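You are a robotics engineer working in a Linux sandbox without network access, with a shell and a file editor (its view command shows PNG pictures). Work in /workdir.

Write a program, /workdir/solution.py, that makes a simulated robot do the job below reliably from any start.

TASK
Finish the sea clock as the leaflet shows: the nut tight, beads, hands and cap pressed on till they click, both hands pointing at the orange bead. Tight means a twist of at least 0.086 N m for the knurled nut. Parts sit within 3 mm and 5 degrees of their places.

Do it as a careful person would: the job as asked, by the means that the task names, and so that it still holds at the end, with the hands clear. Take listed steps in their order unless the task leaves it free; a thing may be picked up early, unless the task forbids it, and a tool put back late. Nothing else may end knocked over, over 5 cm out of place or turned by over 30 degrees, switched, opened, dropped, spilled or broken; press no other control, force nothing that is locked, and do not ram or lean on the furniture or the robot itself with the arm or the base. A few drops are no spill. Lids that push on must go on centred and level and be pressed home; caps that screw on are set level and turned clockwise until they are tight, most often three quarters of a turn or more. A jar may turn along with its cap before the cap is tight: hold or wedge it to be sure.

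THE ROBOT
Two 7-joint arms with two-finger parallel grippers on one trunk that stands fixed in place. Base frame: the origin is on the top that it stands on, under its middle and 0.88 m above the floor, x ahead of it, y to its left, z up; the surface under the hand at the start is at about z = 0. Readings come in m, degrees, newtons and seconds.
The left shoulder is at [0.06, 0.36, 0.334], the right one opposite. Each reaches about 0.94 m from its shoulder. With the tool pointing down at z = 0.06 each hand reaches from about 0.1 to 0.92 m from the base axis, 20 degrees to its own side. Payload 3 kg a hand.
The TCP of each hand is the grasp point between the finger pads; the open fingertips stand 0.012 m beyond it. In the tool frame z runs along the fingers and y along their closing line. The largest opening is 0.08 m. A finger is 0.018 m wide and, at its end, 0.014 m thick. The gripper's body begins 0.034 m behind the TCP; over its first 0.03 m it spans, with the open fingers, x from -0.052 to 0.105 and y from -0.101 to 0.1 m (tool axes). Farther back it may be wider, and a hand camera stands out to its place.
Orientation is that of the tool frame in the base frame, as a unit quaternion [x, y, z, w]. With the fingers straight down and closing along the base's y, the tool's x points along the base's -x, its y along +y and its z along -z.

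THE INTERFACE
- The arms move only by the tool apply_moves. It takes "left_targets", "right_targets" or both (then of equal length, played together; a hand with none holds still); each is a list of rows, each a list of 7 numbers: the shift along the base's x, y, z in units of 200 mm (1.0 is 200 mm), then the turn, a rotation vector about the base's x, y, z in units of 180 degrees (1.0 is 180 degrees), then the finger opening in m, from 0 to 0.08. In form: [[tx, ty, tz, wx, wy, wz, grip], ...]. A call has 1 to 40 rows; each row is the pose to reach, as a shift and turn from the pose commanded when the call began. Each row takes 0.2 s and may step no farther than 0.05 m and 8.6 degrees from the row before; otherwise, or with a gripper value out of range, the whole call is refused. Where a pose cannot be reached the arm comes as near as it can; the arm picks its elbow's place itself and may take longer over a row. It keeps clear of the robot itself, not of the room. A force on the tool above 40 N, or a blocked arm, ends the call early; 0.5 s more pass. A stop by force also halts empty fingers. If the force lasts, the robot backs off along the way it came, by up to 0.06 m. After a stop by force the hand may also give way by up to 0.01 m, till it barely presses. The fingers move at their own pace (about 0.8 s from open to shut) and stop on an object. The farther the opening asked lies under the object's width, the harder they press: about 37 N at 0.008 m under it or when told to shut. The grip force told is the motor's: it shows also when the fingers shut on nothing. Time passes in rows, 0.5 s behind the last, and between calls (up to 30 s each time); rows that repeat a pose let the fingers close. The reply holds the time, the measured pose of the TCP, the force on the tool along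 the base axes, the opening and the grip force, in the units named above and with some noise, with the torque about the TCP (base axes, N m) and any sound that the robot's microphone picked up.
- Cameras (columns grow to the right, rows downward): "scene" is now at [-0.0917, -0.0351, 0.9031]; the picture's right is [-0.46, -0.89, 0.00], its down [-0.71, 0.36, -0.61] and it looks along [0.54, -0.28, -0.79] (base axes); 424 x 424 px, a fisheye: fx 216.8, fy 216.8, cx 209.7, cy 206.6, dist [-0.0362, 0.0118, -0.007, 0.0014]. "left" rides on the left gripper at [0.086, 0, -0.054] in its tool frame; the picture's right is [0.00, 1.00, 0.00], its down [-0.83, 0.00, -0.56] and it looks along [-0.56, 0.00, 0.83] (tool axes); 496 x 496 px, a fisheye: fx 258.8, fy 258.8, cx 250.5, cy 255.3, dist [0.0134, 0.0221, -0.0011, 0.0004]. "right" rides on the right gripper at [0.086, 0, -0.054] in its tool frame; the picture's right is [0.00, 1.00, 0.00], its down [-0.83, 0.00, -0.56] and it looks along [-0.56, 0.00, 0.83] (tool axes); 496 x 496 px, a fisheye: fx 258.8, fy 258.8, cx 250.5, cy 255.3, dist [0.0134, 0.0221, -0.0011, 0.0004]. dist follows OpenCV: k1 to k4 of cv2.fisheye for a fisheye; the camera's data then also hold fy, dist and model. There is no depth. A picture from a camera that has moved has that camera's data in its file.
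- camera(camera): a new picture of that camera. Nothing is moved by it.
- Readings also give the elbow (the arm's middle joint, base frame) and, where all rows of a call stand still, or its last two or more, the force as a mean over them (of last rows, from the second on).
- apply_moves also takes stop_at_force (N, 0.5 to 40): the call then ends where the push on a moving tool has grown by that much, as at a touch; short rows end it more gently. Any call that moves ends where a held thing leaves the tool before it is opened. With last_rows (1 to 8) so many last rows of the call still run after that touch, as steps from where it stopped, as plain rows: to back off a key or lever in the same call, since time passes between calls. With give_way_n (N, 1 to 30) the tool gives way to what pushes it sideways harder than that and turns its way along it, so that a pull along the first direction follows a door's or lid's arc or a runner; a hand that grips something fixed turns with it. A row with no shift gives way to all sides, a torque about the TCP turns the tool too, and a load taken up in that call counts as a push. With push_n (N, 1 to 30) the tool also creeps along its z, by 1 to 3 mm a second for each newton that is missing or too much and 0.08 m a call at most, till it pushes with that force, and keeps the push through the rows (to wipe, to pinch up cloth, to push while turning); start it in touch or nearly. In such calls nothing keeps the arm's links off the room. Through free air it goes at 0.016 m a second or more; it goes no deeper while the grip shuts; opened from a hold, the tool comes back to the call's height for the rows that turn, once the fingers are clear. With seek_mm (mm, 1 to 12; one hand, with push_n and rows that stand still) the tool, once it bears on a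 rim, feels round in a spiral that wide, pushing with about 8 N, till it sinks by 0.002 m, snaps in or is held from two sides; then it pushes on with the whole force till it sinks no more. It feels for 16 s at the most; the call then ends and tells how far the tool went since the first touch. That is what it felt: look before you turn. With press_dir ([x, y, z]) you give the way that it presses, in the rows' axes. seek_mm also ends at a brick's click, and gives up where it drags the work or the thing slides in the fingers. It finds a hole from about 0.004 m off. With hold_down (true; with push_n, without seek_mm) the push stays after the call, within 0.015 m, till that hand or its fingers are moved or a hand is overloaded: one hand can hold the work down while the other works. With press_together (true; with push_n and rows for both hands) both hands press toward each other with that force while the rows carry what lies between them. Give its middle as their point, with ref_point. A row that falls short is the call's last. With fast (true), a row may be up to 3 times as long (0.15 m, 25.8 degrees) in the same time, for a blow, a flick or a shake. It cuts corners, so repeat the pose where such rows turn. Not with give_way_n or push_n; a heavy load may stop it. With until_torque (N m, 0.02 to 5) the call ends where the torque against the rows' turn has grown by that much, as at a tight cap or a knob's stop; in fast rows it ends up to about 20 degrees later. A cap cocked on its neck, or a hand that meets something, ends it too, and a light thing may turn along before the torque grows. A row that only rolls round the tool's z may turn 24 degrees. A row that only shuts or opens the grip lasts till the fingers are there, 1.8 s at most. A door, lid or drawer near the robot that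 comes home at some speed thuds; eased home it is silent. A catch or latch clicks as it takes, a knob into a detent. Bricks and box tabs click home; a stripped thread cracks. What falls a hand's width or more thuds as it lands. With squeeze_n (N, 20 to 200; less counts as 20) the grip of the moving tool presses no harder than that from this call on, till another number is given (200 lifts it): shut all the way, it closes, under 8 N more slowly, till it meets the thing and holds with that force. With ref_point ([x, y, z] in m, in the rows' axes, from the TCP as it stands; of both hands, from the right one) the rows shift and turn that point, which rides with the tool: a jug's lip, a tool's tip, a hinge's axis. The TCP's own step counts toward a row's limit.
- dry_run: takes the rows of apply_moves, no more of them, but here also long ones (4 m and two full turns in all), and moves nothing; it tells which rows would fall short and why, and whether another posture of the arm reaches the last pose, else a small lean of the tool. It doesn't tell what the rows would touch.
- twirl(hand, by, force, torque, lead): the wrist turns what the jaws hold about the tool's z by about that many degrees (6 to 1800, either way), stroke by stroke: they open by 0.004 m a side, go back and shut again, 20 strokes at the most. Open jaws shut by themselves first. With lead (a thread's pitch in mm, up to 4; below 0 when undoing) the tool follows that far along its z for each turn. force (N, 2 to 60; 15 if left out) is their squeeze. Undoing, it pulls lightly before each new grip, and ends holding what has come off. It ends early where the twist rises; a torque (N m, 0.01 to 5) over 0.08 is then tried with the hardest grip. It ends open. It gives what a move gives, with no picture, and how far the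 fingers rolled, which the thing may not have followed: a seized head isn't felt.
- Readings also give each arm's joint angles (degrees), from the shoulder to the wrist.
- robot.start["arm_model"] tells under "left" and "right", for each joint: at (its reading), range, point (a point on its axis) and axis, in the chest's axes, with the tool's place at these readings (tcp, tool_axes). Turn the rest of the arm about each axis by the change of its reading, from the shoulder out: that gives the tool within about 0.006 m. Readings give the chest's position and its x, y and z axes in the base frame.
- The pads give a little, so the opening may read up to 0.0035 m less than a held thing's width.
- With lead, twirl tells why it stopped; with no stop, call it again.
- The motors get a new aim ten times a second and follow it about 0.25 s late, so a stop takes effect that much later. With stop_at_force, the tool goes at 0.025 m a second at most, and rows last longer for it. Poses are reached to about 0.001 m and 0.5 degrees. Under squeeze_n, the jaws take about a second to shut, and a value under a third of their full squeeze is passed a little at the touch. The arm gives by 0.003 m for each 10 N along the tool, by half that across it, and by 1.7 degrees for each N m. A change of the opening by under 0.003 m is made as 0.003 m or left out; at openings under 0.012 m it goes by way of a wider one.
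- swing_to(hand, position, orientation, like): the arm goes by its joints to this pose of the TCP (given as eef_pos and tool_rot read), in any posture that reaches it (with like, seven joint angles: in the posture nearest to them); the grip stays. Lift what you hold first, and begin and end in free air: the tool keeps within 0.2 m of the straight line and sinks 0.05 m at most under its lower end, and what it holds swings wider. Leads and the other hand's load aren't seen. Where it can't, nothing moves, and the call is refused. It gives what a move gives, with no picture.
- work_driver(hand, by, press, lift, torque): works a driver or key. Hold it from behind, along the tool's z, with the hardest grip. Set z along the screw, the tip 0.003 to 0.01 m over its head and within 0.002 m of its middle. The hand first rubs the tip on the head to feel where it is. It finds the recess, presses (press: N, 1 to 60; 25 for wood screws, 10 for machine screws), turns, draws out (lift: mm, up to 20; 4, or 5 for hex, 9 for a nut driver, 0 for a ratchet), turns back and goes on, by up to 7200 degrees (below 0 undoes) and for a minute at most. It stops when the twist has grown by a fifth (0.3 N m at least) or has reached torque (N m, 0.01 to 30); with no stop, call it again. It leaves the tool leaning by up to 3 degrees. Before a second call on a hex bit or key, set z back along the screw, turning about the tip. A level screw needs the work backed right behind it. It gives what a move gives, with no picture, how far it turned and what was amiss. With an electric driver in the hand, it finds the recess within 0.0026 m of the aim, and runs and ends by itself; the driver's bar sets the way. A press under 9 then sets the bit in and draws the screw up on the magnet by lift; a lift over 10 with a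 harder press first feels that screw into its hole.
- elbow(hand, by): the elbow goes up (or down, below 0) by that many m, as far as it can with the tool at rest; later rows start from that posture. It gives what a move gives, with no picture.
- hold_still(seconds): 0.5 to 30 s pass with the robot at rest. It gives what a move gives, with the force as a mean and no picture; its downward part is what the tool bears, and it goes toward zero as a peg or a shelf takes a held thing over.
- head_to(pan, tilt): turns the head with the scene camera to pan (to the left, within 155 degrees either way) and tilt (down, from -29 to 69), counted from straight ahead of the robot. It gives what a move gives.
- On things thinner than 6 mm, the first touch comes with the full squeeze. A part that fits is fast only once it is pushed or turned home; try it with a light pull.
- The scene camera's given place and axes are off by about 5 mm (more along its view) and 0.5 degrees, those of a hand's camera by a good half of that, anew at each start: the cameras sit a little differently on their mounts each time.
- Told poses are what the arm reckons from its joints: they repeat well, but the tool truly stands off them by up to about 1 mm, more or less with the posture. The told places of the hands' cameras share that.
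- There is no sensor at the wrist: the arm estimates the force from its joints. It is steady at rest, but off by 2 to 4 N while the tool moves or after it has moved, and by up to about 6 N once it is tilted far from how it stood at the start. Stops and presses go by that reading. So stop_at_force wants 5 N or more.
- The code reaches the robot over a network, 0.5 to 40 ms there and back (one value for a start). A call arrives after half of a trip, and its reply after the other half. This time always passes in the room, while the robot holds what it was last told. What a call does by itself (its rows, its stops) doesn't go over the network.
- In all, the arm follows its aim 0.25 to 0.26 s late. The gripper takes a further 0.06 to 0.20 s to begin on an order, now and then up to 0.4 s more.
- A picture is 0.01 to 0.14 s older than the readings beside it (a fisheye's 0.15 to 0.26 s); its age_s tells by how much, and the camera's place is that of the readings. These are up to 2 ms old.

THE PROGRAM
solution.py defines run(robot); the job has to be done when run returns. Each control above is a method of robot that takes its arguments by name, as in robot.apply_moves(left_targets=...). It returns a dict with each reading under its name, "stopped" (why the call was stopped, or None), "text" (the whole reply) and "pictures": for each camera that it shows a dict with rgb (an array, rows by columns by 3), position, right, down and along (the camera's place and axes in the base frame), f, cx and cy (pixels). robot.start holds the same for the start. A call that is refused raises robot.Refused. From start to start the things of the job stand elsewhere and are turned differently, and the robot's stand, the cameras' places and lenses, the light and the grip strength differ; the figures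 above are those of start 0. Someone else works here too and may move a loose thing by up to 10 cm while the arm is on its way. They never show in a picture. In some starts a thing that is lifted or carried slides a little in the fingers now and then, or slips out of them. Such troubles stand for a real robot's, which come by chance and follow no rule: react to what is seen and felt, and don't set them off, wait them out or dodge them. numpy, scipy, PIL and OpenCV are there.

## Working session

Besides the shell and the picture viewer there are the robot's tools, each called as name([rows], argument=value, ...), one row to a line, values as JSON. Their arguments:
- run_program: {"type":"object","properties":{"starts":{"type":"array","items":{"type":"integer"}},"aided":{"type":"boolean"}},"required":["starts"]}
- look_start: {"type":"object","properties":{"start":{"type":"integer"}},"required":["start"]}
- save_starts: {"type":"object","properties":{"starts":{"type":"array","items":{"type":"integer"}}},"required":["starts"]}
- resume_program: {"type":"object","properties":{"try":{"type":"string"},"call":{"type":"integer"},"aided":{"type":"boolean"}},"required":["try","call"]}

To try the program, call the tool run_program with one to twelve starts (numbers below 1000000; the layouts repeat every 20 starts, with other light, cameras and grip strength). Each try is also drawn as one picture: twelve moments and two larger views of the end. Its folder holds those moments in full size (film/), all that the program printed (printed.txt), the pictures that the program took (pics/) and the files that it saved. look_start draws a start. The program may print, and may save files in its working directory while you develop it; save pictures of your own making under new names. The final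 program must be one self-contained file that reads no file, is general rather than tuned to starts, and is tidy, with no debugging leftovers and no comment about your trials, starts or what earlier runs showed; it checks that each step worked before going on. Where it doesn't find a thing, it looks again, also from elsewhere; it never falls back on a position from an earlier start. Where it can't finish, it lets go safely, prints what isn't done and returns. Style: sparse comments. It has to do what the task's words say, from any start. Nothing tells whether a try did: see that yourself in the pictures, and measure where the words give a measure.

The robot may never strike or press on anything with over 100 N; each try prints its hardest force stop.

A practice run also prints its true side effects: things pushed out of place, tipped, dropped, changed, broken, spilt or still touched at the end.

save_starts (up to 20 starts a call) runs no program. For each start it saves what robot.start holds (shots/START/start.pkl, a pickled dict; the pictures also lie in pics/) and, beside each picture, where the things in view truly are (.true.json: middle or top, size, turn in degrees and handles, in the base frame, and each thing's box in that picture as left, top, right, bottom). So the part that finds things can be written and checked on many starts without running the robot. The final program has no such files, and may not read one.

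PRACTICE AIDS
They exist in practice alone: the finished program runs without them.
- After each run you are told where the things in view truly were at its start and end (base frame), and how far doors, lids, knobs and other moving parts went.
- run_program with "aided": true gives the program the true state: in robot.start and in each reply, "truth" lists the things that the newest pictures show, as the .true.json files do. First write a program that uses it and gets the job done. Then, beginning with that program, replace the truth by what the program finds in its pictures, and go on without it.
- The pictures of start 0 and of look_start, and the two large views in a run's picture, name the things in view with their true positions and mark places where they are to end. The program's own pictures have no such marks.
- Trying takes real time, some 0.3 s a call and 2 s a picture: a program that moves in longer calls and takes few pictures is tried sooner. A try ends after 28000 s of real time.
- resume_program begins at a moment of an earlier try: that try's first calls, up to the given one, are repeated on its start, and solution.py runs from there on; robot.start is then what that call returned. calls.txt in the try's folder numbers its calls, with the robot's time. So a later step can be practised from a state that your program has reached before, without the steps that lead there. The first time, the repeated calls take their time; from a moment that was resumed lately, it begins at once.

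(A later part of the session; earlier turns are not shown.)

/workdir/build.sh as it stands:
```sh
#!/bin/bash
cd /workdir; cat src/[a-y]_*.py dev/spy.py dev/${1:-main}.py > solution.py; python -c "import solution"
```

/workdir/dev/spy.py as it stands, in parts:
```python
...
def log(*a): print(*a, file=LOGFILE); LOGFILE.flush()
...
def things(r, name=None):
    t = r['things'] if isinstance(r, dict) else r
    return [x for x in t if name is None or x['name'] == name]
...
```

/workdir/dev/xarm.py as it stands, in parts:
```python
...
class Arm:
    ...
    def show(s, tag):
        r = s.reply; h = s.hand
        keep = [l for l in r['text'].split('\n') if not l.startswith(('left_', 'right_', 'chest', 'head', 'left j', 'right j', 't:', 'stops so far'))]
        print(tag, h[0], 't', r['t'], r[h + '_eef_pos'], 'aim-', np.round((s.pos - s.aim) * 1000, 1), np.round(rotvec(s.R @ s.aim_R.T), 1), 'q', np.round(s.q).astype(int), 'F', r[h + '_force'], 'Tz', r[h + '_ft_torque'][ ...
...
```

```bash
cd /workdir && awk '/========= nut/{f=1} f' runs/030_start7/log.txt | grep -v 'swing\|camera' | cut -c1-260 | head -130
```

```text
========= nut
   #89 apply l t126 [248.1, -3.3, 114.4] yaw -0.2 pitch -0.1 F [-0.2, 0.8, -2.7] Tz 0.08 w 80.0  
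INSPECT nut [256. 147.  14.] 0.79 -> nut 0.69 [255.7, 145.3, 13.5] T0
PICK right nut 0.69 [255.7, 145.3, 13.5] T0 [255.7 145.3  24.5] (45.0, 0) END [248.3  -4.2  54.3] (0, 0)
   #95 apply r t134 [300.3, -359.5, 620.2] yaw 0.2 pitch 0.0 F [-0.7, -0.9, 0.0] Tz 0.1 w 32.8  
   #101 apply r t141 [255.7, 145.5, 60.1] yaw 44.9 pitch 0.1 F [0.4, -3.5, 0.2] Tz -0.03 w 32.8  
NEAR 0.73 [0.  2.7 0. ] 0.5
   #103 apply r t142 [255.9, 146.6, 41.5] yaw 44.9 pitch 0.1 F [-0.7, -2.1, 1.3] Tz -0.05 w 32.8  
   #104 apply r t144 [256.1, 146.7, 24.1] yaw 44.9 pitch 0.1 F [0.9, -1.6, 0.0] Tz 0.06 w 32.8 {'stop_at_force': 7} 
   #105 apply r t145 [256.1, 146.7, 24.1] yaw 44.9 pitch 0.1 F [0.9, -1.6, 0.1] Tz 0.06 w 22.0 {'squeeze_n': 60} 
   #106 apply r t147 [255.6, 146.5, 115.0] yaw 44.9 pitch 0.1 F [0.4, -0.1, -2.5] Tz -0.06 w 22.0  
TRACK [248.96  -3.36  35.76] -2.49 [0.6 0.5 0.2 0.1 1.2 1. ]
   #110 apply r t150 [248.7, -3.5, 114.6] yaw 0.0 pitch 0.1 F [-0.2, -1.4, -0.1] Tz 0.04 w 22.0  
   #111 apply r t151 [248.9, -2.9, 91.9] yaw 0.0 pitch 0.1 F [-0.6, -2.3, 0.8] Tz 0.06 w 22.0  
   #112 apply r t155 [249.0, -3.5, 60.6] yaw 0.0 pitch 0.1 F [-0.7, 0.7, -1.2] Tz 0.18 w 22.0 {'stop_at_force': 6} 
   #113 apply r t156 [249.0, -3.5, 60.5] yaw 0.0 pitch 0.1 F [-0.8, 0.7, -0.8] Tz 0.16 w 33.0  
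   #114 apply r t158 [248.7, -4.0, 114.9] yaw 0.0 pitch 0.1 F [-0.3, -1.6, -0.9] Tz -0.12 w 33.0  
TRACK [248.87  -3.55  35.76] -2.45 [0.6 0.5 0.2 0.8 1.1 1.  0.9 0.8]
   #116 apply r t160 [248.8, -3.8, 114.8] yaw 0.0 pitch 0.1 F [-0.4, -1.7, -0.9] Tz -0.13 w 79.8  
TRACK [248.82  -3.84  35.76] -2.4 [0.6 0.6 0.3 0.6 1.  0.8 0.7]
SEAT nut 0.62 5.7
   #119 apply r t162 [259.7, -42.8, 114.8] yaw 0.0 pitch 0.1 F [-0.6, 0.7, -0.8] Tz -0.09 w 33.4  
TRACK [249.06  -3.45  35.76] -2.47 [0.4 0.3 0.3 0.5 0.9 0.7 0.6 0.6]
   #123 apply r t164 [249.1, -4.0, 114.9] yaw 0.0 pitch 0.1 F [0.4, -2.5, -1.2] Tz -0.06 w 33.4  
   #124 apply r t165 [249.1, -3.2, 76.1] yaw 0.0 pitch 0.1 F [-0.1, -1.0, 1.8] Tz 0.06 w 33.4  
   #125 apply r t167 [249.2, -3.8, 59.9] yaw 0.0 pitch 0.1 F [0.3, 0.4, 1.0] Tz -0.1 w 33.4 {'stop_at_force': 7} 
   #126 apply r t168 [249.2, -3.7, 60.0] yaw 0.0 pitch 0.1 F [0.4, 0.6, 0.7] Tz -0.08 w 21.7 {'squeeze_n': 60} 
   #127 twirl r t229 [248.2, -4.5, 57.0] yaw -80.3 pitch 0.6 F [0.0, -0.4, 1.2] Tz 0.01 w 35.0 {'by': 1080, 'force': 15, 'torque': 0.15, 'lead': 1.0} ['fingers rolled: 980.0', 'strokes: 6']
t: 229.0
left_eef_pos: [0.2998, 0.36, 0.6198]
left_tool_rot: [0.002, 1.0, -0.001, 0.001]
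left_force: [0.5, 0.2, -1.1]
left_mean force: [0.44, 0.19, -1.02]
left_ft_torque: [0.16, 0.15, 0.18]
left_grip_width: 0.08
left_gripper_force: 0.0
left_joint angles: [0.0, -47.2, 0.0, 115.7, 0.1, 111.4, -0.2]
left_elbow: [-0.1161, 0.3601, 0.6088]
right_eef_pos: [0.2482, -0.0045, 0.057]
right_tool_rot: [0.645, 0.764, 0.004, -0.004]
right_force: [0.0, -0.4, 1.2]
right_mean force: [0.14, -0.54, 1.31]
right_ft_torque: [-0.08, -0.07, 0.01]
right_grip_width: 0.035
right_gripper_force: 0.0
right_joint angles: [94.3, 15.7, -25.8, 153.3, 30.8, 13.9, 119.9]
right_elbow: [0.0841, -0.2009, 0.6181]
chest position: [0.0, 0.0001, 0.3339]
chest axes: [[1.0, 0.0, 0.0], [0.0, 1.0, 0.0], [0.0, 0.0, 1.0]]
head pan, tilt: [-14.7, 62.5]
fingers rolled: 980.0
strokes: 6
   #128 twirl r t289 [248.1, -5.7, 55.0] yaw -80.5 pitch 0.5 F [-0.3, -1.0, -0.3] Tz 0.02 w 34.8 {'by': 1080, 'force': 15, 'torque': 0.15, 'lead': 1.0} ['fingers rolled: 900.0', 'strokes: 6']
t: 288.9
left_eef_pos: [0.2998, 0.36, 0.6198]
left_tool_rot: [0.002, 1.0, -0.001, 0.001]
left_force: [0.8, 0.1, -1.0]
left_mean force: [0.72, 0.07, -0.97]
left_ft_torque: [0.19, 0.19, 0.15]
left_grip_width: 0.08
left_gripper_force: 0.0
left_joint angles: [0.0, -47.2, 0.0, 115.7, 0.1, 111.4, -0.2]
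left_elbow: [-0.1161, 0.3601, 0.6088]
right_eef_pos: [0.2481, -0.0057, 0.055]
right_tool_rot: [0.646, 0.763, 0.003, -0.003]
right_force: [-0.3, -1.0, -0.3]
right_mean force: [-0.36, -1.03, -0.21]
right_ft_torque: [-0.03, -0.08, 0.02]
right_grip_width: 0.0348
right_gripper_force: 0.1
right_joint angles: [94.3, 16.0, -25.6, 153.3, 31.5, 13.6, 119.4]
right_elbow: [0.0842, -0.199, 0.617]
chest position: [0.0, 0.0001, 0.3339]
chest axes: [[1.0, 0.0, 0.0], [0.0, 1.0, 0.0], [0.0, 0.0, 1.0]]
head pan, tilt: [-14.7, 62.5]
fingers rolled: 900.0
strokes: 6
   #129 twirl r t324 [249.0, -5.0, 53.8] yaw 41.6 pitch -0.7 F [-1.3, -0.9, -0.9] Tz 0.13 w 35.1 {'by': 1080, 'force': 15, 'torque': 0.15, 'lead': 1.0} ['fingers rolled: 274.0', 'strokes: 4', 'stopped: the twist at the wrist rose to the torque asked for']
t: 323.8
left_eef_pos: [0.2998, 0.36, 0.6198]
left_tool_rot: [0.002, 1.0, -0.001, 0.001]
left_force: [0.7, 0.0, -1.0]
left_mean force: [0.88, 0.06, -0.91]
left_ft_torque: [0.23, 0.16, 0.21]
left_grip_width: 0.08
left_gripper_force: 0.1
left_joint angles: [0.0, -47.2, 0.0, 115.7, 0.1, 111.4, -0.2]
left_elbow: [-0.1161, 0.3601, 0.6088]
right_eef_pos: [0.249, -0.005, 0.0538]
right_tool_rot: [-0.355, 0.935, 0.004, 0.005]
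right_force: [-1.3, -0.9, -0.9]
right_mean force: [-1.2, -0.78, -0.82]
right_ft_torque: [0.06, -0.19, 0.13]
right_grip_width: 0.0351
right_gripper_force: 0.1
right_joint angles: [61.2, 14.0, 0.5, 154.9, -1.1, 10.4, 21.2]
right_elbow: [0.135, -0.2221, 0.621]
chest position: [0.0, 0.0001, 0.3339]
chest axes: [[1.0, 0.0, 0.0], [0.0, 1.0, 0.0], [0.0, 0.0, 1.0]]
head pan, tilt: [-14.7, 62.5]
fingers rolled: 274.0
strokes: 4
stopped: the twist at the wrist rose to the torque asked for
   #130 twirl r t335 [249.1, -4.9, 53.8] yaw 40.6 pitch -0.7 F [-0.8, -0.7, -2.0] Tz 0.0 w 35.0 {'by': 1080, 'force': 15, 'torque': 0.15, 'lead': 1.0} ['fingers rolled: 1.0', 'strokes: 2', 'stopped: the twist at the wrist rose to the torque asked for']
t: 334.9
left_eef_pos: [0.2998, 0.36, 0.6198]
left_tool_rot: [0.002, 1.0, -0.001, 0.001]
left_force: [1.0, 0.0, -0.9]
left_mean force: [0.89, 0.11, -0.93]
left_ft_torque: [0.24, 0.19, 0.2]
left_grip_width: 0.08
left_gripper_force: 0.1
left_joint angles: [0.0, -47.2, 0.0, 115.7, 0.1, 111.4, -0.2]
left_elbow: [-0.1161, 0.3601, 0.6088]
right_eef_pos: [0.2491, -0.0049, 0.0538]
right_tool_rot: [-0.347, 0.938, 0.003, 0.005]
right_force: [-0.8, -0.7, -2.0]
right_mean force: [-0.89, -0.82, -1.91]
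right_ft_torque: [-0.05, -0.09, 0.0]
right_grip_width: 0.035
right_gripper_force: 0.0
right_joint angles: [61.5, 14.0, 0.3, 154.8, -1.3, 10.5, 22.5]
right_elbow: [0.1339, -0.222, 0.621]
chest position: [0.0, 0.0001, 0.3339]
chest axes: [[1.0, 0.0, 0.0], [0.0, 1.0, 0.0], [0.0, 0.0, 1.0]]
head pan, tilt: [-14.7, 62.5]
fingers rolled: 1.0
strokes: 2
stopped: the twist at the wrist rose to the torque asked for
   #131 apply r t336 [249.1, -4.9, 53.7] yaw 40.6 pitch -0.7 F [-0.8, -0.7, -1.9] Tz 0.0 w 32.0  
```

```bash
cd /workdir && cat > dev/show.sh <<'E'
#!/bin/bash
# usage: show.sh RUN [FROM_REGEX [N [all]]]
f=$(ls -d runs/$1*/ | head -1)log.txt
if [ -n "$4" ]; then X='^zzz'; else X=' swing \| camera '; fi
awk "/${2:-.}/{f=1} f" $f | grep -v '^left_\|^right_\|^chest\|^head\|^t: \|^fingers rolled\|^strokes\|^stopped: ' | grep -v "$X" | sed "s/np.float64//g; s/'stop_at_force'/saf/; s/'squeeze_n'/sq/; s/, 'press_dir': \[0, 0, -1\]//; s/   #/#/; s/ apply / /; s/ pitch / p/; s/ yaw / y/; s/, /,/g" | cut -c1-210 | head -${3:-100}
E
chmod +x dev/show.sh; dev/show.sh 030 CALIB 42 | grep -v "^   *white\|^   *cap"; echo ...; dev/show.sh 030 '#131' 110
```

```text
CALIB right [248.77  -3.06  36.43] -2.54 [-1.36  0.85  1.02] [-0.21  0.01  0.31] 6 41 0.22
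========= washer
CALIB left [248.36  -3.9   35.76] -1.61 [-1.2  -0.85 -0.43] [-0.05  0.16 -0.55] 6 41 0.18
SCAN 
      long hand 0.86 [249.6,-188.8,14.0] T0 pt -2.5 
      short hand 0.68 [246.6,-120.3,14.0] T0 pt -170.5 
      nut 0.79 [255.8,146.9,13.5] T0 
      washer 0.72 [319.1,129.5,18.5] T0 
      orange bead 0.71 [301.9,271.3,15.2] T0 
INSPECT washer [319. 130.  19.] 0.72 -> washer 0.80 [316.6,128.1,18.5] T0
PICK left washer 0.80 [316.6,128.1,18.5] T0 [316.6 128.1  27.5] (0.0,0) END [248.4  -3.9  46.3] (0,0)
#71 l t100 [329.7,55.6,115.0] y-135.0 p0.0 F [0.7,0.1,-0.9] Tz -0.06 w 30.2  
#74 l t105 [316.5,128.4,62.9] y-0.2 p-0.1 F [0.0,0.2,0.1] Tz 0.15 w 30.2  
NEAR 0.80 [ 1.8  0.1 -0. ] 0.5
#76 l t106 [317.3,127.9,44.1] y-0.2 p-0.0 F [-0.2,0.4,0.1] Tz 0.25 w 30.2  
#77 l t108 [317.5,128.2,27.8] y-0.2 p-0.1 F [-0.1,0.7,-0.3] Tz 0.2 w 30.2 {saf: 7} 
#78 l t110 [317.5,128.2,27.8] y-0.2 p-0.1 F [-0.2,0.7,-0.3] Tz 0.19 w 22.1 {sq: 20} 
#79 l t112 [317.1,128.8,114.2] y-0.2 p-0.1 F [0.7,0.2,-1.7] Tz 0.06 w 22.1  
TRACK [248.42  -3.96  35.76] -1.62 [0.2 0.1 0.1 0.2 0.2 0.3 0.  0.1]
#83 l t115 [248.2,-3.7,114.8] y-0.2 p-0.1 F [0.7,0.7,-1.1] Tz 0.11 w 22.1  
#84 l t116 [248.4,-3.9,87.2] y-0.2 p-0.1 F [1.1,-0.3,0.3] Tz 0.18 w 22.1  
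#85 l t120 [248.1,-4.0,49.4] y-0.2 p-0.1 F [-0.1,-0.1,-0.9] Tz 0.19 w 22.1 {saf: 6} 
#86 l t122 [248.1,-3.9,49.4] y-0.2 p-0.1 F [-0.1,-0.1,-0.9] Tz 0.2 w 30.2  
#87 l t124 [248.1,-3.1,114.7] y-0.2 p-0.1 F [-0.1,0.8,-2.7] Tz 0.09 w 30.2  
TRACK [248.31  -4.2   35.76] -1.67 [0.2 0.1 0.1 0.3 0.1 0.5 0.2 0.1]
SEAT washer 0.73 0.7
========= nut
#89 l t126 [248.1,-3.3,114.4] y-0.2 p-0.1 F [-0.2,0.8,-2.7] Tz 0.08 w 80.0  
INSPECT nut [256. 147.  14.] 0.79 -> nut 0.69 [255.7,145.3,13.5] T0
PICK right nut 0.69 [255.7,145.3,13.5] T0 [255.7 145.3  24.5] (45.0,0) END [248.3  -4.2  54.3] (0,0)
#95 r t134 [300.3,-359.5,620.2] y0.2 p0.0 F [-0.7,-0.9,0.0] Tz 0.1 w 32.8  
#101 r t141 [255.7,145.5,60.1] y44.9 p0.1 F [0.4,-3.5,0.2] Tz -0.03 w 32.8  
NEAR 0.73 [0.  2.7 0. ] 0.5
...
#131 r t336 [249.1,-4.9,53.7] y40.6 p-0.7 F [-0.8,-0.7,-1.9] Tz 0.0 w 32.0  
#132 r t338 [249.1,-5.0,115.1] y40.6 p-0.7 F [-0.9,-0.9,-2.1] Tz -0.2 w 32.0  
TRACK [248.64  -5.77  35.76] -5.05 [0.4 0.3 0.2 0.6 1.1 0.7 0.6]
SEAT nut 0.63 2.1
TRACK [248.51  -6.13  35.76] -4.99 [0.5 0.5 0.  0.3 0.8 1.  0.9]
#137 r t341 [249.0,-6.2,114.4] y0.0 p-0.2 F [0.4,-0.9,-0.7] Tz -0.17 w 32.0  
#138 r t342 [248.1,-6.3,72.1] y0.0 p-0.2 F [0.4,0.0,0.8] Tz 0.16 w 32.0  
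#139 r t344 [248.1,-6.3,56.3] y0.0 p-0.2 F [1.0,0.3,1.4] Tz 0.03 w 32.0 {saf: 7} 
#140 r t345 [248.1,-6.2,56.4] y-0.2 p-0.2 F [1.4,0.3,2.1] Tz -0.1 w 22.0 {sq: 60} 
#141 twirl r t356 [248.0,-6.2,56.2] y-5.4 p-0.2 F [0.4,-0.2,0.7] Tz 0.23 w 35.0 {'by': 1080,'force': 15,'torque': 0.15,'lead': 1.0} ['fingers rolled: 1.0','strokes: 2','stopped: the twist at the wrist rose to t
#142 twirl r t367 [247.9,-6.2,56.1] y-5.6 p-0.2 F [-1.8,-0.1,0.3] Tz -0.01 w 34.8 {'by': 1080,'force': 15,'torque': 0.15,'lead': 1.0} ['fingers rolled: 0.0','strokes: 2','stopped: the twist at the wrist rose to
#143 twirl r t378 [247.7,-6.2,56.0] y-6.8 p-0.2 F [0.6,-0.4,-0.2] Tz -0.13 w 35.0 {'by': 1080,'force': 15,'torque': 0.15,'lead': 1.0} ['fingers rolled: 1.0','strokes: 2','stopped: the twist at the wrist rose to
#144 twirl r t389 [247.6,-6.2,55.8] y-7.7 p-0.2 F [-0.6,0.9,-1.2] Tz 0.08 w 35.1 {'by': 1080,'force': 15,'torque': 0.15,'lead': 1.0} ['fingers rolled: 0.0','strokes: 2','stopped: the twist at the wrist rose to 
#145 r t391 [247.6,-6.2,55.8] y-7.7 p-0.2 F [-0.6,0.8,-1.5] Tz 0.09 w 32.1  
#146 r t392 [247.1,-6.6,114.8] y-7.7 p-0.2 F [0.5,-0.4,-2.5] Tz 0.0 w 32.1  
TRACK [248.98  -6.44  35.76] -6.18 [0.4 0.4 0.1 1.1 0.9 0.8]
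SEAT nut 0.64 1.1
========= orange bead at 12 o'clock
#148 r t394 [247.2,-6.3,114.6] y-7.7 p-0.2 F [0.5,-0.5,-2.2] Tz 0.02 w 79.8  
INSPECT orange bead [302. 271.  15.] 0.71 -> orange bead 0.78 [301.6,270.2,15.2] T0
PICK right orange bead 0.78 [301.6,270.2,15.2] T0 [301.6 270.2  24.5] (-45.0,0) END [314.6 -13.6  51.3] (15,0)
#153 r t405 [301.7,185.6,114.8] y-90.1 p-0.2 F [0.8,-1.6,-0.4] Tz -0.05 w 26.9  
#158 r t416 [302.0,270.1,61.2] y-44.9 p0.2 F [-0.6,-0.5,1.2] Tz 0.17 w 26.9  
NEAR 0.63 [ 0.4 -0.1  0. ] 0.5
#160 r t417 [301.5,270.5,42.1] y-44.9 p0.0 F [0.5,-1.0,-1.3] Tz 0.09 w 26.9  
#161 r t418 [301.5,269.9,24.7] y-44.9 p0.0 F [0.3,1.5,-0.9] Tz 0.1 w 26.9 {saf: 7} 
#162 r t419 [301.4,269.9,24.8] y-44.9 p0.0 F [0.6,1.7,-0.7] Tz 0.11 w 14.0 {sq: 60} 
#163 r t422 [301.9,270.1,114.7] y-44.9 p0.0 F [-0.1,-0.4,-1.3] Tz -0.04 w 13.9  
TRACK [248.83  -6.06  35.76] -6.25 [0.6 0.5 0.4 0.6 1.  0.6 0.5]
#167 r t426 [314.4,-13.2,115.3] y14.8 p0.0 F [1.3,-1.7,-0.5] Tz -0.01 w 13.9  
#168 r t427 [314.6,-13.2,64.8] y14.7 p-0.1 F [-1.3,-0.1,-2.1] Tz 0.05 w 13.9  
#169 r t429 [314.7,-13.0,51.9] y14.7 p-0.1 F [-0.4,-2.1,-1.5] Tz -0.05 w 13.9 {saf: 6} 
#170 r t431 [314.8,-13.5,50.3] y14.8 p-0.1 F [-1.7,-2.9,0.3] Tz 0.0 w 14.0 {'push_n': 25,'seek_mm': 3} ['the right tool went since the first touch: [0.0001,-0.0005,-0.0009]','heard: snap','stopped in row 3 (rig
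#171 r t432 [314.8,-13.6,50.2] y14.8 p-0.1 F [-1.1,-1.5,-1.5] Tz 0.02 w 27.0  
#172 r t434 [314.7,-13.3,114.7] y14.8 p-0.2 F [-0.5,0.7,-3.2] Tz -0.13 w 27.0  
TRACK [248.55  -6.35  35.76] -6.4 [0.7 0.6 0.5 0.7 1.2 0.7 0.7]
SEAT orange bead at 12 o'clock 1.01 0.7
========= white bead at 3 o'clock
#174 r t435 [314.7,-13.3,114.5] y14.8 p-0.1 F [-0.3,0.7,-3.1] Tz -0.11 w 79.6  
INSPECT white bead [216. 248.  15.] 0.86 -> white bead 0.92 [215.8,247.8,15.2] T0
PICK right white bead 0.92 [215.8,247.8,15.2] T0 [215.8 247.8  24.5] (105.0,0) END [241.2 -71.9  51.3] (-120,0)
#177 r t440 [298.4,270.2,114.9] y14.8 p-0.1 F [1.9,-2.9,0.0] Tz 0.03 w 27.6  
#179 swing_to r REFUSED it found no way there; nothing moved [0.216 0.248 0.115]
#181 r t448 [216.0,248.2,115.2] y-255.0 p0.3 F [2.1,-0.1,-0.3] Tz -0.09 w 27.6  
#183 r t449 [216.3,248.2,60.2] y-255.3 p0.2 F [-1.4,-1.7,1.0] Tz 0.07 w 27.6  
NEAR 0.78 [-1.   1.2  0. ] 0.5
#185 r t450 [215.1,248.9,41.7] y-255.2 p0.2 F [-0.6,0.3,0.7] Tz 0.03 w 27.6  
#186 r t452 [214.8,248.5,24.3] y-255.2 p0.2 F [0.5,1.1,1.2] Tz 0.09 w 27.6 {saf: 7} 
#187 r t453 [214.8,248.5,24.4] y-255.2 p0.2 F [0.3,1.1,1.3] Tz 0.09 w 14.0 {sq: 60} 
#188 r t455 [214.9,248.5,114.9] y-255.2 p0.2 F [0.0,-1.1,-0.8] Tz -0.17 w 14.0  
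TRACK [248.37  -7.11  35.76] -6.47 [0.5 0.3 0.3 0.5 0.6 0.4 0.4]
#193 r t462 [241.0,-72.7,114.6] y-120.3 p0.0 F [0.4,0.6,0.9] Tz -0.01 w 14.0  
#194 r t463 [240.8,-73.2,64.6] y-120.3 p0.1 F [1.1,-1.6,2.4] Tz -0.01 w 14.0  
#195 r t465 [241.3,-72.5,54.7] y-120.3 p0.0 F [0.9,-1.1,-0.4] Tz 0.14 w 14.0 {saf: 6} ['stopped in row 7 (right hand): the force on the tool changed by as much as was asked; the commanded pose now l']
#196 r t468 [240.2,-73.1,48.7] y-120.3 p0.3 F [-4.5,-5.9,11.8] Tz 0.04 w 14.0 {'push_n': 25,'seek_mm': 3} ['the right tool went since the first touch: [-0.001,-0.0006,-0.006]','heard: snap','stopped in row 3 (r
#197 r t469 [240.2,-73.1,50.1] y-120.3 p0.3 F [-0.1,-0.1,-0.5] Tz 0.03 w 27.9  
#198 r t471 [240.2,-72.7,115.9] y-120.3 p0.3 F [-0.9,0.8,-1.3] Tz -0.01 w 27.9  
TRACK [251.16 -10.37  35.76] -4.28 [0.5 0.3 0.4 0.3 0.6 0.3 0.5]
SEAT white bead at 3 o'clock 0.82 0.1
========= white bead at 6 o'clock
#200 r t473 [240.4,-72.5,115.9] y-120.3 p0.3 F [-0.9,0.9,-1.8] Tz 0.0 w 80.0  
INSPECT white bead [197. 286.  15.] 0.71 -> white bead 0.82 [196.9,285.0,15.2] T0
PICK right white bead 0.82 [196.9,285.0,15.2] T0 [199.9 285.   24.5] (-180.0,0) END [187.9  -6.9  51.3] (150,0)
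#212 r t494 [322.8,260.3,114.6] y-44.8 p0.0 F [-1.0,-0.9,-2.0] Tz -0.07 w 27.9  
#214 swing_to r REFUSED it found no way there; nothing moved [0.2   0.285 0.115]
#216 r t504 [199.8,285.3,114.6] y-179.8 p0.2 F [-0.3,-0.1,-1.0] Tz -0.05 w 27.9  
#218 r t505 [199.5,285.5,61.3] y-179.9 p0.2 F [-0.2,-1.6,1.4] Tz 0.0 w 27.9  
NEAR 0.71 [-1.  -0.3  0. ] 0.5
#220 r t506 [199.0,285.0,41.0] y-180.0 p0.1 F [0.0,-0.3,1.5] Tz -0.1 w 27.9  
#221 r t508 [199.7,284.9,24.5] y-180.0 p0.1 F [0.8,-0.6,2.5] Tz 0.08 w 27.9 {saf: 7} 
#222 r t509 [199.7,284.9,24.6] y-180.0 p0.1 F [0.7,-0.6,2.6] Tz 0.08 w 13.9 {sq: 60} 
#223 r t512 [199.5,284.7,115.1] y-180.0 p0.1 F [-1.2,-0.3,-2.9] Tz 0.03 w 13.9  
TRACK [250.68  -9.79  35.76] -4.26 [0.2 0.3 0.3 0.1 1.4 0.4 0.3]
#228 r t516 [187.7,-6.9,114.7] y-209.8 p0.1 F [-0.7,0.1,0.3] Tz -0.16 w 13.9  
#229 r t518 [187.3,-6.3,64.6] y-209.8 p0.1 F [0.8,-2.6,-0.9] Tz 0.06 w 13.9  
#230 r t520 [187.6,-6.3,55.1] y-209.8 p0.1 F [0.3,-0.7,1.2] Tz 0.04 w 13.9 {saf: 6} ['stopped in row 7 (right hand): the force on the tool changed by as much as was asked; the commanded pose now l']
#231 r t523 [187.5,-6.9,50.1] y-209.7 p-0.1 F [-0.6,-3.3,7.0] Tz -0.03 w 14.0 {'push_n': 25,'seek_mm': 3} ['the right tool went since the first touch: [-0.0002,-0.0008,-0.0051]','heard: snap','stopped in row 3 
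#232 r t524 [187.5,-6.9,50.0] y-209.7 p-0.1 F [0.0,-0.5,1.6] Tz -0.06 w 27.9  
#233 r t526 [187.3,-7.0,114.4] y-209.7 p-0.0 F [0.6,-1.2,-0.8] Tz -0.15 w 27.9  
TRACK [250.21 -10.13  35.76] -4.08 [0.2 0.2 0.3 0.4 1.2 0.4 0.4]
SEAT white bead at 6 o'clock 0.69 0.4
========= white bead at 9 o'clock
#235 r t527 [187.2,-6.6,115.4] y-209.7 p-0.0 F [0.4,-0.9,-0.5] Tz -0.18 w 80.0  
INSPECT cap [311. 186.  15.] 0.77 -> white bead 0.99 [310.1,187.4,15.2] T0
PICK right white bead 0.99 [310.1,187.4,15.2] T0 [310.1 187.4  25.7] (15.0,-25) END [251.4 145.2  27.2] (-90,-15)
#238 r t533 [236.1,229.1,114.7] y-209.8 p0.0 F [1.1,-2.3,0.9] Tz 0.0 w 27.9  
#242 r t539 [310.1,187.6,61.3] y15.2 p-25.1 F [0.5,-1.1,0.6] Tz 0.0 w 27.9  
NEAR 0.87 [ 3.3  0.5 -0. ] 0.0
#244 r t540 [310.0,188.2,42.8] y15.3 p-25.2 F [0.2,0.9,2.2] Tz 0.06 w 27.9  
#245 r t542 [309.8,187.7,25.6] y15.2 p-25.1 F [0.1,-0.8,-0.9] Tz 0.13 w 27.9 {saf: 7} 
#246 r t543 [309.8,187.8,25.7] y15.2 p-25.1 F [0.5,-0.5,-0.6] Tz 0.14 w 13.7 {sq: 60} 
#247 r t546 [310.0,187.6,115.6] y15.1 p-25.1 F [-0.3,-0.6,-2.0] Tz -0.04 w 13.7  
#252 r t556 [251.4,145.5,43.4] y-90.1 p-15.0 F [-1.2,-0.6,0.9] Tz -0.03 w 13.7  
#253 r t558 [251.7,145.1,27.3] y-90.3 p-15.0 F [2.3,-0.2,1.5] Tz 0.1 w 13.7 {saf: 6} 
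#254 r t559 [251.7,145.1,27.3] y-90.3 p-15.0 F [2.0,-0.3,1.5] Tz 0.12 w 27.7  
#255 r t561 [251.1,145.0,114.6] y-90.3 p-15.0 F [2.0,0.4,-1.0] Tz -0.06 w 27.7  
#256 r t563 [251.2,145.0,115.0] y-90.3 p-15.0 F [2.2,0.3,-1.1] Tz -0.06 w 80.0  
INSPECT white bead [251. 147.  17.] 2.00 -> white bead 0.96 [252.2,147.5,15.2] T0
PICK right white bead 0.96 [252.2,147.5,15.2] T0 [252.2 147.5  24.5] (-120.0,0) END [254.9  55.7  51.3] (60,0)
#259 r t566 [251.1,61.0,114.8] y-89.8 p0.1 F [-0.4,0.4,-1.2] Tz 0.03 w 27.7  
#262 r t569 [252.6,147.8,60.5] y-120.0 p-0.1 F [-0.2,0.6,0.9] Tz 0.09 w 27.7  
NEAR 0.69 [-0.3  0.   0. ] 0.5
#264 r t570 [252.5,147.1,41.7] y-120.1 p-0.1 F [2.3,0.7,0.7] Tz -0.04 w 27.7  
#265 r t572 [252.6,147.5,24.3] y-120.0 p-0.1 F [-0.4,-1.4,1.3] Tz 0.09 w 27.7 {saf: 7} 
#266 r t573 [252.3,147.5,24.3] y-120.0 p-0.1 F [-0.8,-1.7,0.0] Tz 0.15 w 14.0 {sq: 60} 
#267 r t576 [251.9,147.2,115.3] y-120.0 p-0.1 F [1.4,-2.2,-1.6] Tz 0.1 w 14.0  
TRACK [250.36  -9.61  35.76] -4.61 [0.1 0.2 0.2 0.3 0.8 0.3 0.3]
#272 r t582 [255.7,56.6,114.8] y59.9 p0.1 F [-0.4,-0.3,-0.7] Tz -0.15 w 14.0  
#273 r t584 [255.6,56.2,64.3] y59.9 p0.0 F [-0.2,-1.1,0.6] Tz -0.07 w 14.0  
#274 r t586 [255.6,56.3,51.7] y59.9 p0.1 F [0.2,-1.1,-0.3] Tz 0.05 w 14.0 {saf: 6} 
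```

```bash
cd /workdir && dev/show.sh 030 '========= short' 75 | cut -c1-240
```

```text
========= short hand
#285 r t620 [249.7,56.4,103.2] y60.1 p0.0 F [0.1,0.3,-4.4] Tz -0.05 w 79.8  
INSPECT short hand [ 247. -120.   14.] 0.68 -> short hand 0.78 [247.1,-120.3,14.0] T0 pt -171.0
PICK left short hand 0.78 [247.1,-120.3,14.0] T0 pt -171.0 [ 247.1 -120.3   24.5] (-276.0,0) END [250.3  -9.   63.3] ((-107.20979731748812),0)
#291 l t629 [299.9,359.8,619.7] y-0.2 p-0.1 F [-0.3,0.2,-0.4] Tz 0.14 w 27.0  
#297 l t640 [247.3,-120.2,60.4] y84.1 p-0.0 F [-0.6,0.9,-0.4] Tz 0.25 w 27.0  
NEAR 0.41 [-0.9 -2.8 -0. ] 0.0
#299 l t641 [246.8,-120.4,41.4] y84.1 p-0.0 F [0.9,0.5,-0.6] Tz 0.13 w 27.0  
#300 l t643 [246.8,-120.3,24.3] y84.1 p0.2 F [0.6,1.5,-0.5] Tz -0.08 w 27.0 {saf: 7} 
#301 l t644 [246.8,-120.3,24.4] y84.1 p0.2 F [0.9,1.4,-0.3] Tz -0.07 w 14.6 {sq: 60} 
#302 l t646 [246.4,-119.3,114.7] y84.0 p-0.0 F [-0.3,0.6,-1.0] Tz -0.01 w 14.6  
TRACK [249.76 -10.46  35.76] -1.31 [0.  0.2 0.  0.4 0.3 0.2 0.1]
#307 l t653 [249.6,-10.3,115.0] y-106.3 p-0.1 F [0.0,1.7,-0.4] Tz 0.21 w 14.6  
#308 l t654 [249.6,-10.8,92.0] y-106.3 p-0.1 F [-0.3,0.2,-1.1] Tz 0.17 w 14.6  
#309 l t657 [249.5,-10.9,64.0] y-106.3 p-0.1 F [0.2,0.5,0.0] Tz 0.31 w 14.3 {saf: 6} 
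#310 l t659 [249.2,-10.7,62.3] y-106.3 p0.2 F [0.2,2.5,-0.2] Tz 0.24 w 14.3 {'push_n': 25,'seek_mm': 3} ['the left tool went since the first touch: [-0.0002,0.0002,-0.0011]','heard: snap','stopped in row 3 (lef
#311 l t660 [249.3,-10.7,62.4] y-106.3 p0.2 F [1.2,0.7,-0.7] Tz 0.23 w 27.3  
#312 l t662 [248.9,-11.0,115.0] y-106.3 p0.2 F [0.2,1.0,-1.5] Tz 0.13 w 27.3  
TRACK [249.72  -9.94  35.76] -1.3 [0.1 0.2 0.4 0.3 0.2 0.1 0.3 0.2]
SEAT short hand 0.64 -0.8
BLADE 0.99 7.3
TRACK [249.72  -9.97  35.76] -1.31 [0.2 0.1 0.  0.3 0.2 0.5 0.1 0. ]
#317 l t667 [249.5,-10.4,114.5] y-0.2 p0.0 F [0.0,1.2,-2.3] Tz 0.21 w 27.3  
#318 l t668 [249.5,-9.6,79.5] y-0.2 p0.0 F [-0.3,1.4,-1.7] Tz 0.17 w 27.3  
#319 l t670 [249.3,-10.1,63.4] y-0.2 p0.0 F [1.4,0.6,0.0] Tz -0.01 w 27.3 {saf: 7} 
#320 l t671 [249.3,-9.9,63.4] y-0.2 p0.0 F [1.5,2.2,0.0] Tz -0.01 w 15.0 {sq: 60} 
#321 l t672 [249.5,-9.9,63.4] y-7.2 p-0.1 F [0.3,0.9,-0.7] Tz 0.11 w 14.7  
#322 l t673 [249.5,-9.9,63.4] y-7.2 p-0.1 F [0.5,1.2,-0.7] Tz 0.11 w 26.7  
#323 l t674 [249.4,-9.6,115.5] y-7.2 p-0.1 F [0.9,0.6,-0.8] Tz -0.03 w 26.7  
TRACK [249.86 -10.34  35.76] -1.31 [0.1 0.1 0.1 0.1 0.1 0.5 0.1 0.1]
SEAT short hand 0.67 0.7
BLADE 0.87 5.8
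TRACK [249.44 -10.42  35.76] -1.33 [0.2 0.1 0.1 0.2 0.1 0.5 0.  0. ]
#328 l t677 [249.9,-10.3,115.1] y-0.2 p-0.1 F [1.5,0.1,-2.1] Tz 0.04 w 26.7  
#329 l t678 [249.3,-9.9,78.7] y-0.2 p-0.1 F [0.0,0.3,-0.9] Tz 0.05 w 26.7  
#330 l t680 [249.1,-10.0,63.3] y-0.2 p-0.1 F [-0.1,1.1,-1.6] Tz 0.03 w 26.7 {saf: 7} 
#331 l t681 [249.0,-9.8,63.3] y-0.2 p-0.1 F [-0.1,2.2,-1.3] Tz 0.03 w 15.0 {sq: 60} 
#332 l t682 [249.1,-9.7,63.3] y-5.6 p-0.1 F [1.0,-0.6,-0.6] Tz 0.1 w 14.8  
#333 l t683 [249.1,-9.7,63.3] y-5.6 p-0.1 F [1.1,-0.9,-0.7] Tz 0.05 w 26.8  
#334 l t685 [249.1,-10.7,115.3] y-5.6 p-0.1 F [0.8,0.9,-1.3] Tz 0.05 w 26.8  
TRACK [249.49 -10.12  35.76] -1.32 [0.1 0.1 0.1 0.2 0.2 0.4 0.2 0. ]
SEAT short hand 0.66 0.5
BLADE 0.86 6.3
TRACK [249.73 -10.26  35.76] -1.27 [0.1 0.1 0.2 0.2 0.1 0.2 0.2 0. ]
#339 l t688 [249.3,-10.2,114.8] y0.1 p-0.1 F [-0.4,0.5,-1.1] Tz -0.03 w 26.8  
#340 l t688 [249.4,-10.3,79.5] y0.2 p-0.1 F [0.6,0.5,-0.3] Tz 0.13 w 26.8  
#341 l t690 [249.3,-10.2,63.0] y0.1 p-0.1 F [0.2,0.7,-1.3] Tz 0.23 w 26.8 {saf: 7} 
#342 l t691 [249.3,-10.1,63.0] y0.1 p-0.1 F [0.1,1.0,-1.2] Tz 0.23 w 15.0 {sq: 60} 
#343 l t692 [249.5,-10.0,63.0] y-6.2 p-0.1 F [0.5,0.9,-0.6] Tz 0.22 w 14.8  
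#344 l t693 [249.5,-10.0,63.0] y-6.3 p-0.1 F [0.7,0.8,-0.9] Tz 0.18 w 26.8  
#345 l t695 [249.0,-9.5,114.9] y-6.3 p-0.1 F [0.5,0.7,-1.6] Tz 0.09 w 26.8  
TRACK [249.84 -10.51  35.76] -1.27 [0.1 0.1 0.1 0.1 0.2 0.5 0.1 0.2]
SEAT short hand 0.65 0.9
BLADE 0.85 6.3
TRACK [249.7  -10.56  35.76] -1.3 [0.2 0.1 0.1 0.2 0.1 0.4 0.1 0. ]
#350 l t698 [250.0,-10.6,115.0] y0.1 p-0.1 F [0.6,1.0,-0.8] Tz 0.0 w 26.8  
#351 l t699 [249.4,-10.0,79.2] y0.1 p-0.1 F [1.3,0.4,-1.3] Tz 0.13 w 26.8  
#352 l t700 [249.4,-9.9,63.1] y0.1 p-0.1 F [-0.1,0.4,-0.8] Tz 0.12 w 26.8 {saf: 7} 
#353 l t701 [249.4,-9.9,63.1] y0.1 p-0.1 F [0.0,0.5,-0.6] Tz 0.13 w 15.0 {sq: 60} 
#354 l t702 [249.4,-10.0,63.1] y-6.1 p-0.1 F [1.0,0.1,-1.2] Tz 0.32 w 14.8  
#355 l t703 [249.4,-9.9,63.1] y-6.1 p-0.1 F [1.0,0.3,-1.2] Tz 0.27 w 26.8  
#356 l t705 [250.1,-10.2,115.0] y-6.1 p-0.1 F [0.4,0.7,-2.2] Tz 0.17 w 26.8  
TRACK [249.76 -10.53  35.76] -1.3 [0.2 0.1 0.1 0.2 0.2 0.6 0.1 0.1]
SEAT short hand 0.66 0.7
BLADE 0.84 6.3
TRACK [249.66 -10.34  35.76] -1.33 [0.2 0.  0.1 0.2 0.3 0.4 0.1 0.1]
#361 l t708 [250.2,-10.3,114.8] y-0.2 p-0.1 F [-0.7,1.2,-1.8] Tz 0.14 w 26.8  
#362 l t709 [249.6,-10.2,79.0] y-0.2 p-0.1 F [1.5,1.1,-1.3] Tz 0.3 w 26.8  
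#363 l t711 [249.3,-10.0,63.5] y-0.2 p-0.1 F [1.1,1.0,-0.5] Tz 0.13 w 26.8 {saf: 7} 
#364 l t712 [249.3,-10.1,63.5] y-0.2 p-0.1 F [1.1,0.7,-0.3] Tz 0.14 w 15.0 {sq: 60} 
#365 l t713 [249.5,-10.1,63.5] y-6.1 p-0.1 F [1.1,0.2,-1.0] Tz 0.08 w 14.8  
#366 l t714 [249.5,-10.0,63.5] y-6.1 p-0.1 F [0.7,0.4,-1.0] Tz 0.07 w 26.8  
#367 l t716 [249.4,-9.7,114.8] y-6.1 p-0.1 F [-0.3,0.8,-0.7] Tz 0.01 w 26.8  
TRACK [249.76 -10.42  35.76] -1.28 [0.2 0.1 0.2 0.2 0.4 0.5 0.2 0.1]
SEAT short hand 0.65 0.9
```

```bash
cd /workdir && cat > dev/ex21.py <<'E'
def run(robot):
    def show(tag):
        r = robot.camera(camera='left')
        print(tag, [(t['name'], t['centre'], t['yaw']) for t in things(r['truth']) if t['name'] in ('short hand', 'clock face')])
    def mv(rows, **kw):
        r = robot.apply_moves(left_targets=rows, **kw)
        print('   ', r['left_eef_pos'], r['left_ft_torque'], r['left_grip_width'], r['stopped'], [l for l in r['text'].split('\n') if l.startswith('heard')])
    show('start')
    for a in (-12, -25):
        mv([[0, 0, 0, 0, 0, 0, 0]] * 3)
        n = abs(a) // 3
        mv([[0, 0, 0, 0, 0, a * k / n / 180, 0] for k in range(1, n + 1)] + [[0, 0, 0, 0, 0, a / 180, 0]] * 3)
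        show('turned %d' % a)
        mv([[0, 0, 0, 0, 0, 0, 0.027]] * 3)
        show('opened')
        mv([[0, 0, 0, 0, 0, -a * k / n / 180, 0.027] for k in range(1, n + 1)])
E
./build.sh ex21
```

```text
(no output)
```

resume_program(try="030_start7", call=320, aided=true)

```text
start 7: the program ran to its end; ended at 680 s after 13 calls; force stops 0; side effects: none; picture: runs/031_start7/film.png
truly, at the start (base frame, m): clock face middle [0.248, -0.003, 0.041], turned -92.0 degrees; washer middle [0.318, 0.129, 0.019], turned -92.0 degrees; knurled nut middle [0.254, 0.147, 0.014], turned -66.0 degrees; short hand middle [0.228, -0.124, 0.014], turned 98.0 degrees; long hand middle [0.28, -0.19, 0.014], turned -92.0 degrees; spindle cap middle [0.224, -0.23, 0.015], turned -71.0 degrees; orange hour bead middle [0.301, 0.271, 0.015], turned -101.0 degrees; white hour bead middle [0.31, 0.187, 0.015], turned -103.0 degrees; white hour bead middle [0.196, 0.285, 0.015], turned 169.0 degrees; white hour bead middle [0.215, 0.247, 0.015], turned -38.0 degrees; resin stirrer head middle [0.396, 0.45, 0.299], slid to 0.0 (shut 0.0, open 0.11); resin stirrer paddle middle [0.348, 0.45, 0.184], turned to 0.0 degrees (shut 0.0, open 360.0); resin stirrer plug middle [0.673, 0.35, 0.24], turned -90.0 degrees; sea clock leaflet middle [0.51, -0.067, 0.133], turned -88.0 degrees; ink bottle middle [0.567, -0.252, 0.578], turned -100.0 degrees; paint shaker plug middle [0.673, 0.15, 0.24], turned -90.0 degrees
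truly, at the end (base frame, m): clock face middle [0.247, -0.007, 0.041], turned -106.0 degrees; washer middle [0.247, -0.008, 0.036], turned -106.0 degrees; knurled nut middle [0.247, -0.007, 0.042], turned -128.0 degrees; short hand middle [0.266, -0.009, 0.052], turned -95.0 degrees; long hand middle [0.28, -0.19, 0.014], turned -92.0 degrees; spindle cap middle [0.224, -0.229, 0.015], turned -71.0 degrees; orange hour bead middle [0.311, -0.025, 0.041], turned -50.0 degrees; white hour bead middle [0.265, 0.056, 0.041], turned -36.0 degrees; white hour bead middle [0.185, 0.008, 0.044], turned 107.0 degrees; white hour bead middle [0.229, -0.071, 0.041], turned 85.0 degrees; clock making board middle [0.245, -0.003, 0.011], turned -92.0 degrees; sea clock leaflet middle [0.51, -0.067, 0.133], turned -88.0 degrees; ink bottle middle [0.565, -0.397, 0.578], turned -108.0 degrees; ink bottle middle [0.568, -0.35, 0.578], turned -110.0 degrees; ink bottle middle [0.569, -0.304, 0.578], turned -58.0 degrees; ink bottle middle [0.567, -0.445, 0.578], turned -112.0 degrees
truly, parts that move: resin stirrer head slides from 0 (shut) to 110 (open) mm: 0 at the start, 0 to 0 on the way, 0 at the end; resin stirrer paddle turns from 0 (shut) to 360 (open) degrees: 0 at the start, 0 to 0 on the way, 0 at the end; resin stirrer power switch turns from 0 (shut) to 40 (open) degrees: -0 at the start, -0 to -0 on the way, -0 at the end; paint shaker rubber cup slides from 0 (shut) to 4 (open) mm: -0 at the start, -0 to -0 on the way, -0 at the end; ultraviolet lamp tray slides from 0 (shut) to 130 (open) mm: 0 at the start, 0 to 0 on the way, 0 at the end; ultraviolet lamp start button slides from 0 (shut) to 3 (open) mm: -0 at the start, -0 to -0 on the way, -0 at the end; resin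 bench first stack first drawer slides from 0 (shut) to 380 (open) mm: 0 at the start, 0 to 0 on the way, 0 at the end
start [('clock face', [0.247, -0.009, 0.041], -97.0), ('short hand', [0.266, -0.008, 0.052], -86.0)]
    [0.2492, -0.0099, 0.0628] [0.18, 0.19, 0.14] 0.0148 None []
    [0.2493, -0.0101, 0.0628] [0.05, -0.08, 0.25] 0.0143 None []
turned -12 [('clock face', [0.247, -0.009, 0.041], -97.0), ('short hand', [0.266, -0.008, 0.052], -87.0)]
    [0.2493, -0.01, 0.0628] [0.04, -0.02, 0.16] 0.0273 None []
opened [('clock face', [0.247, -0.009, 0.041], -97.0), ('short hand', [0.266, -0.008, 0.052], -87.0)]
    [0.2495, -0.0099, 0.0629] [0.02, 0.19, 0.05] 0.0273 None []
    [0.2495, -0.0098, 0.0629] [0.01, 0.2, 0.03] 0.0148 None []
    [0.2499, -0.0094, 0.0629] [0.29, 0.27, 0.28] 0.0143 None []
turned -25 [('clock face', [0.247, -0.007, 0.041], -106.0), ('short hand', [0.266, -0.009, 0.052], -96.0)]
    [0.2499, -0.0094, 0.0629] [0.21, 0.31, 0.08] 0.0273 None []
opened [('clock face', [0.247, -0.007, 0.041], -106.0), ('short hand', [0.266, -0.009, 0.052], -95.0)]
    [0.2499, -0.0097, 0.063] [0.22, 0.18, 0.0] 0.0273 None []
```

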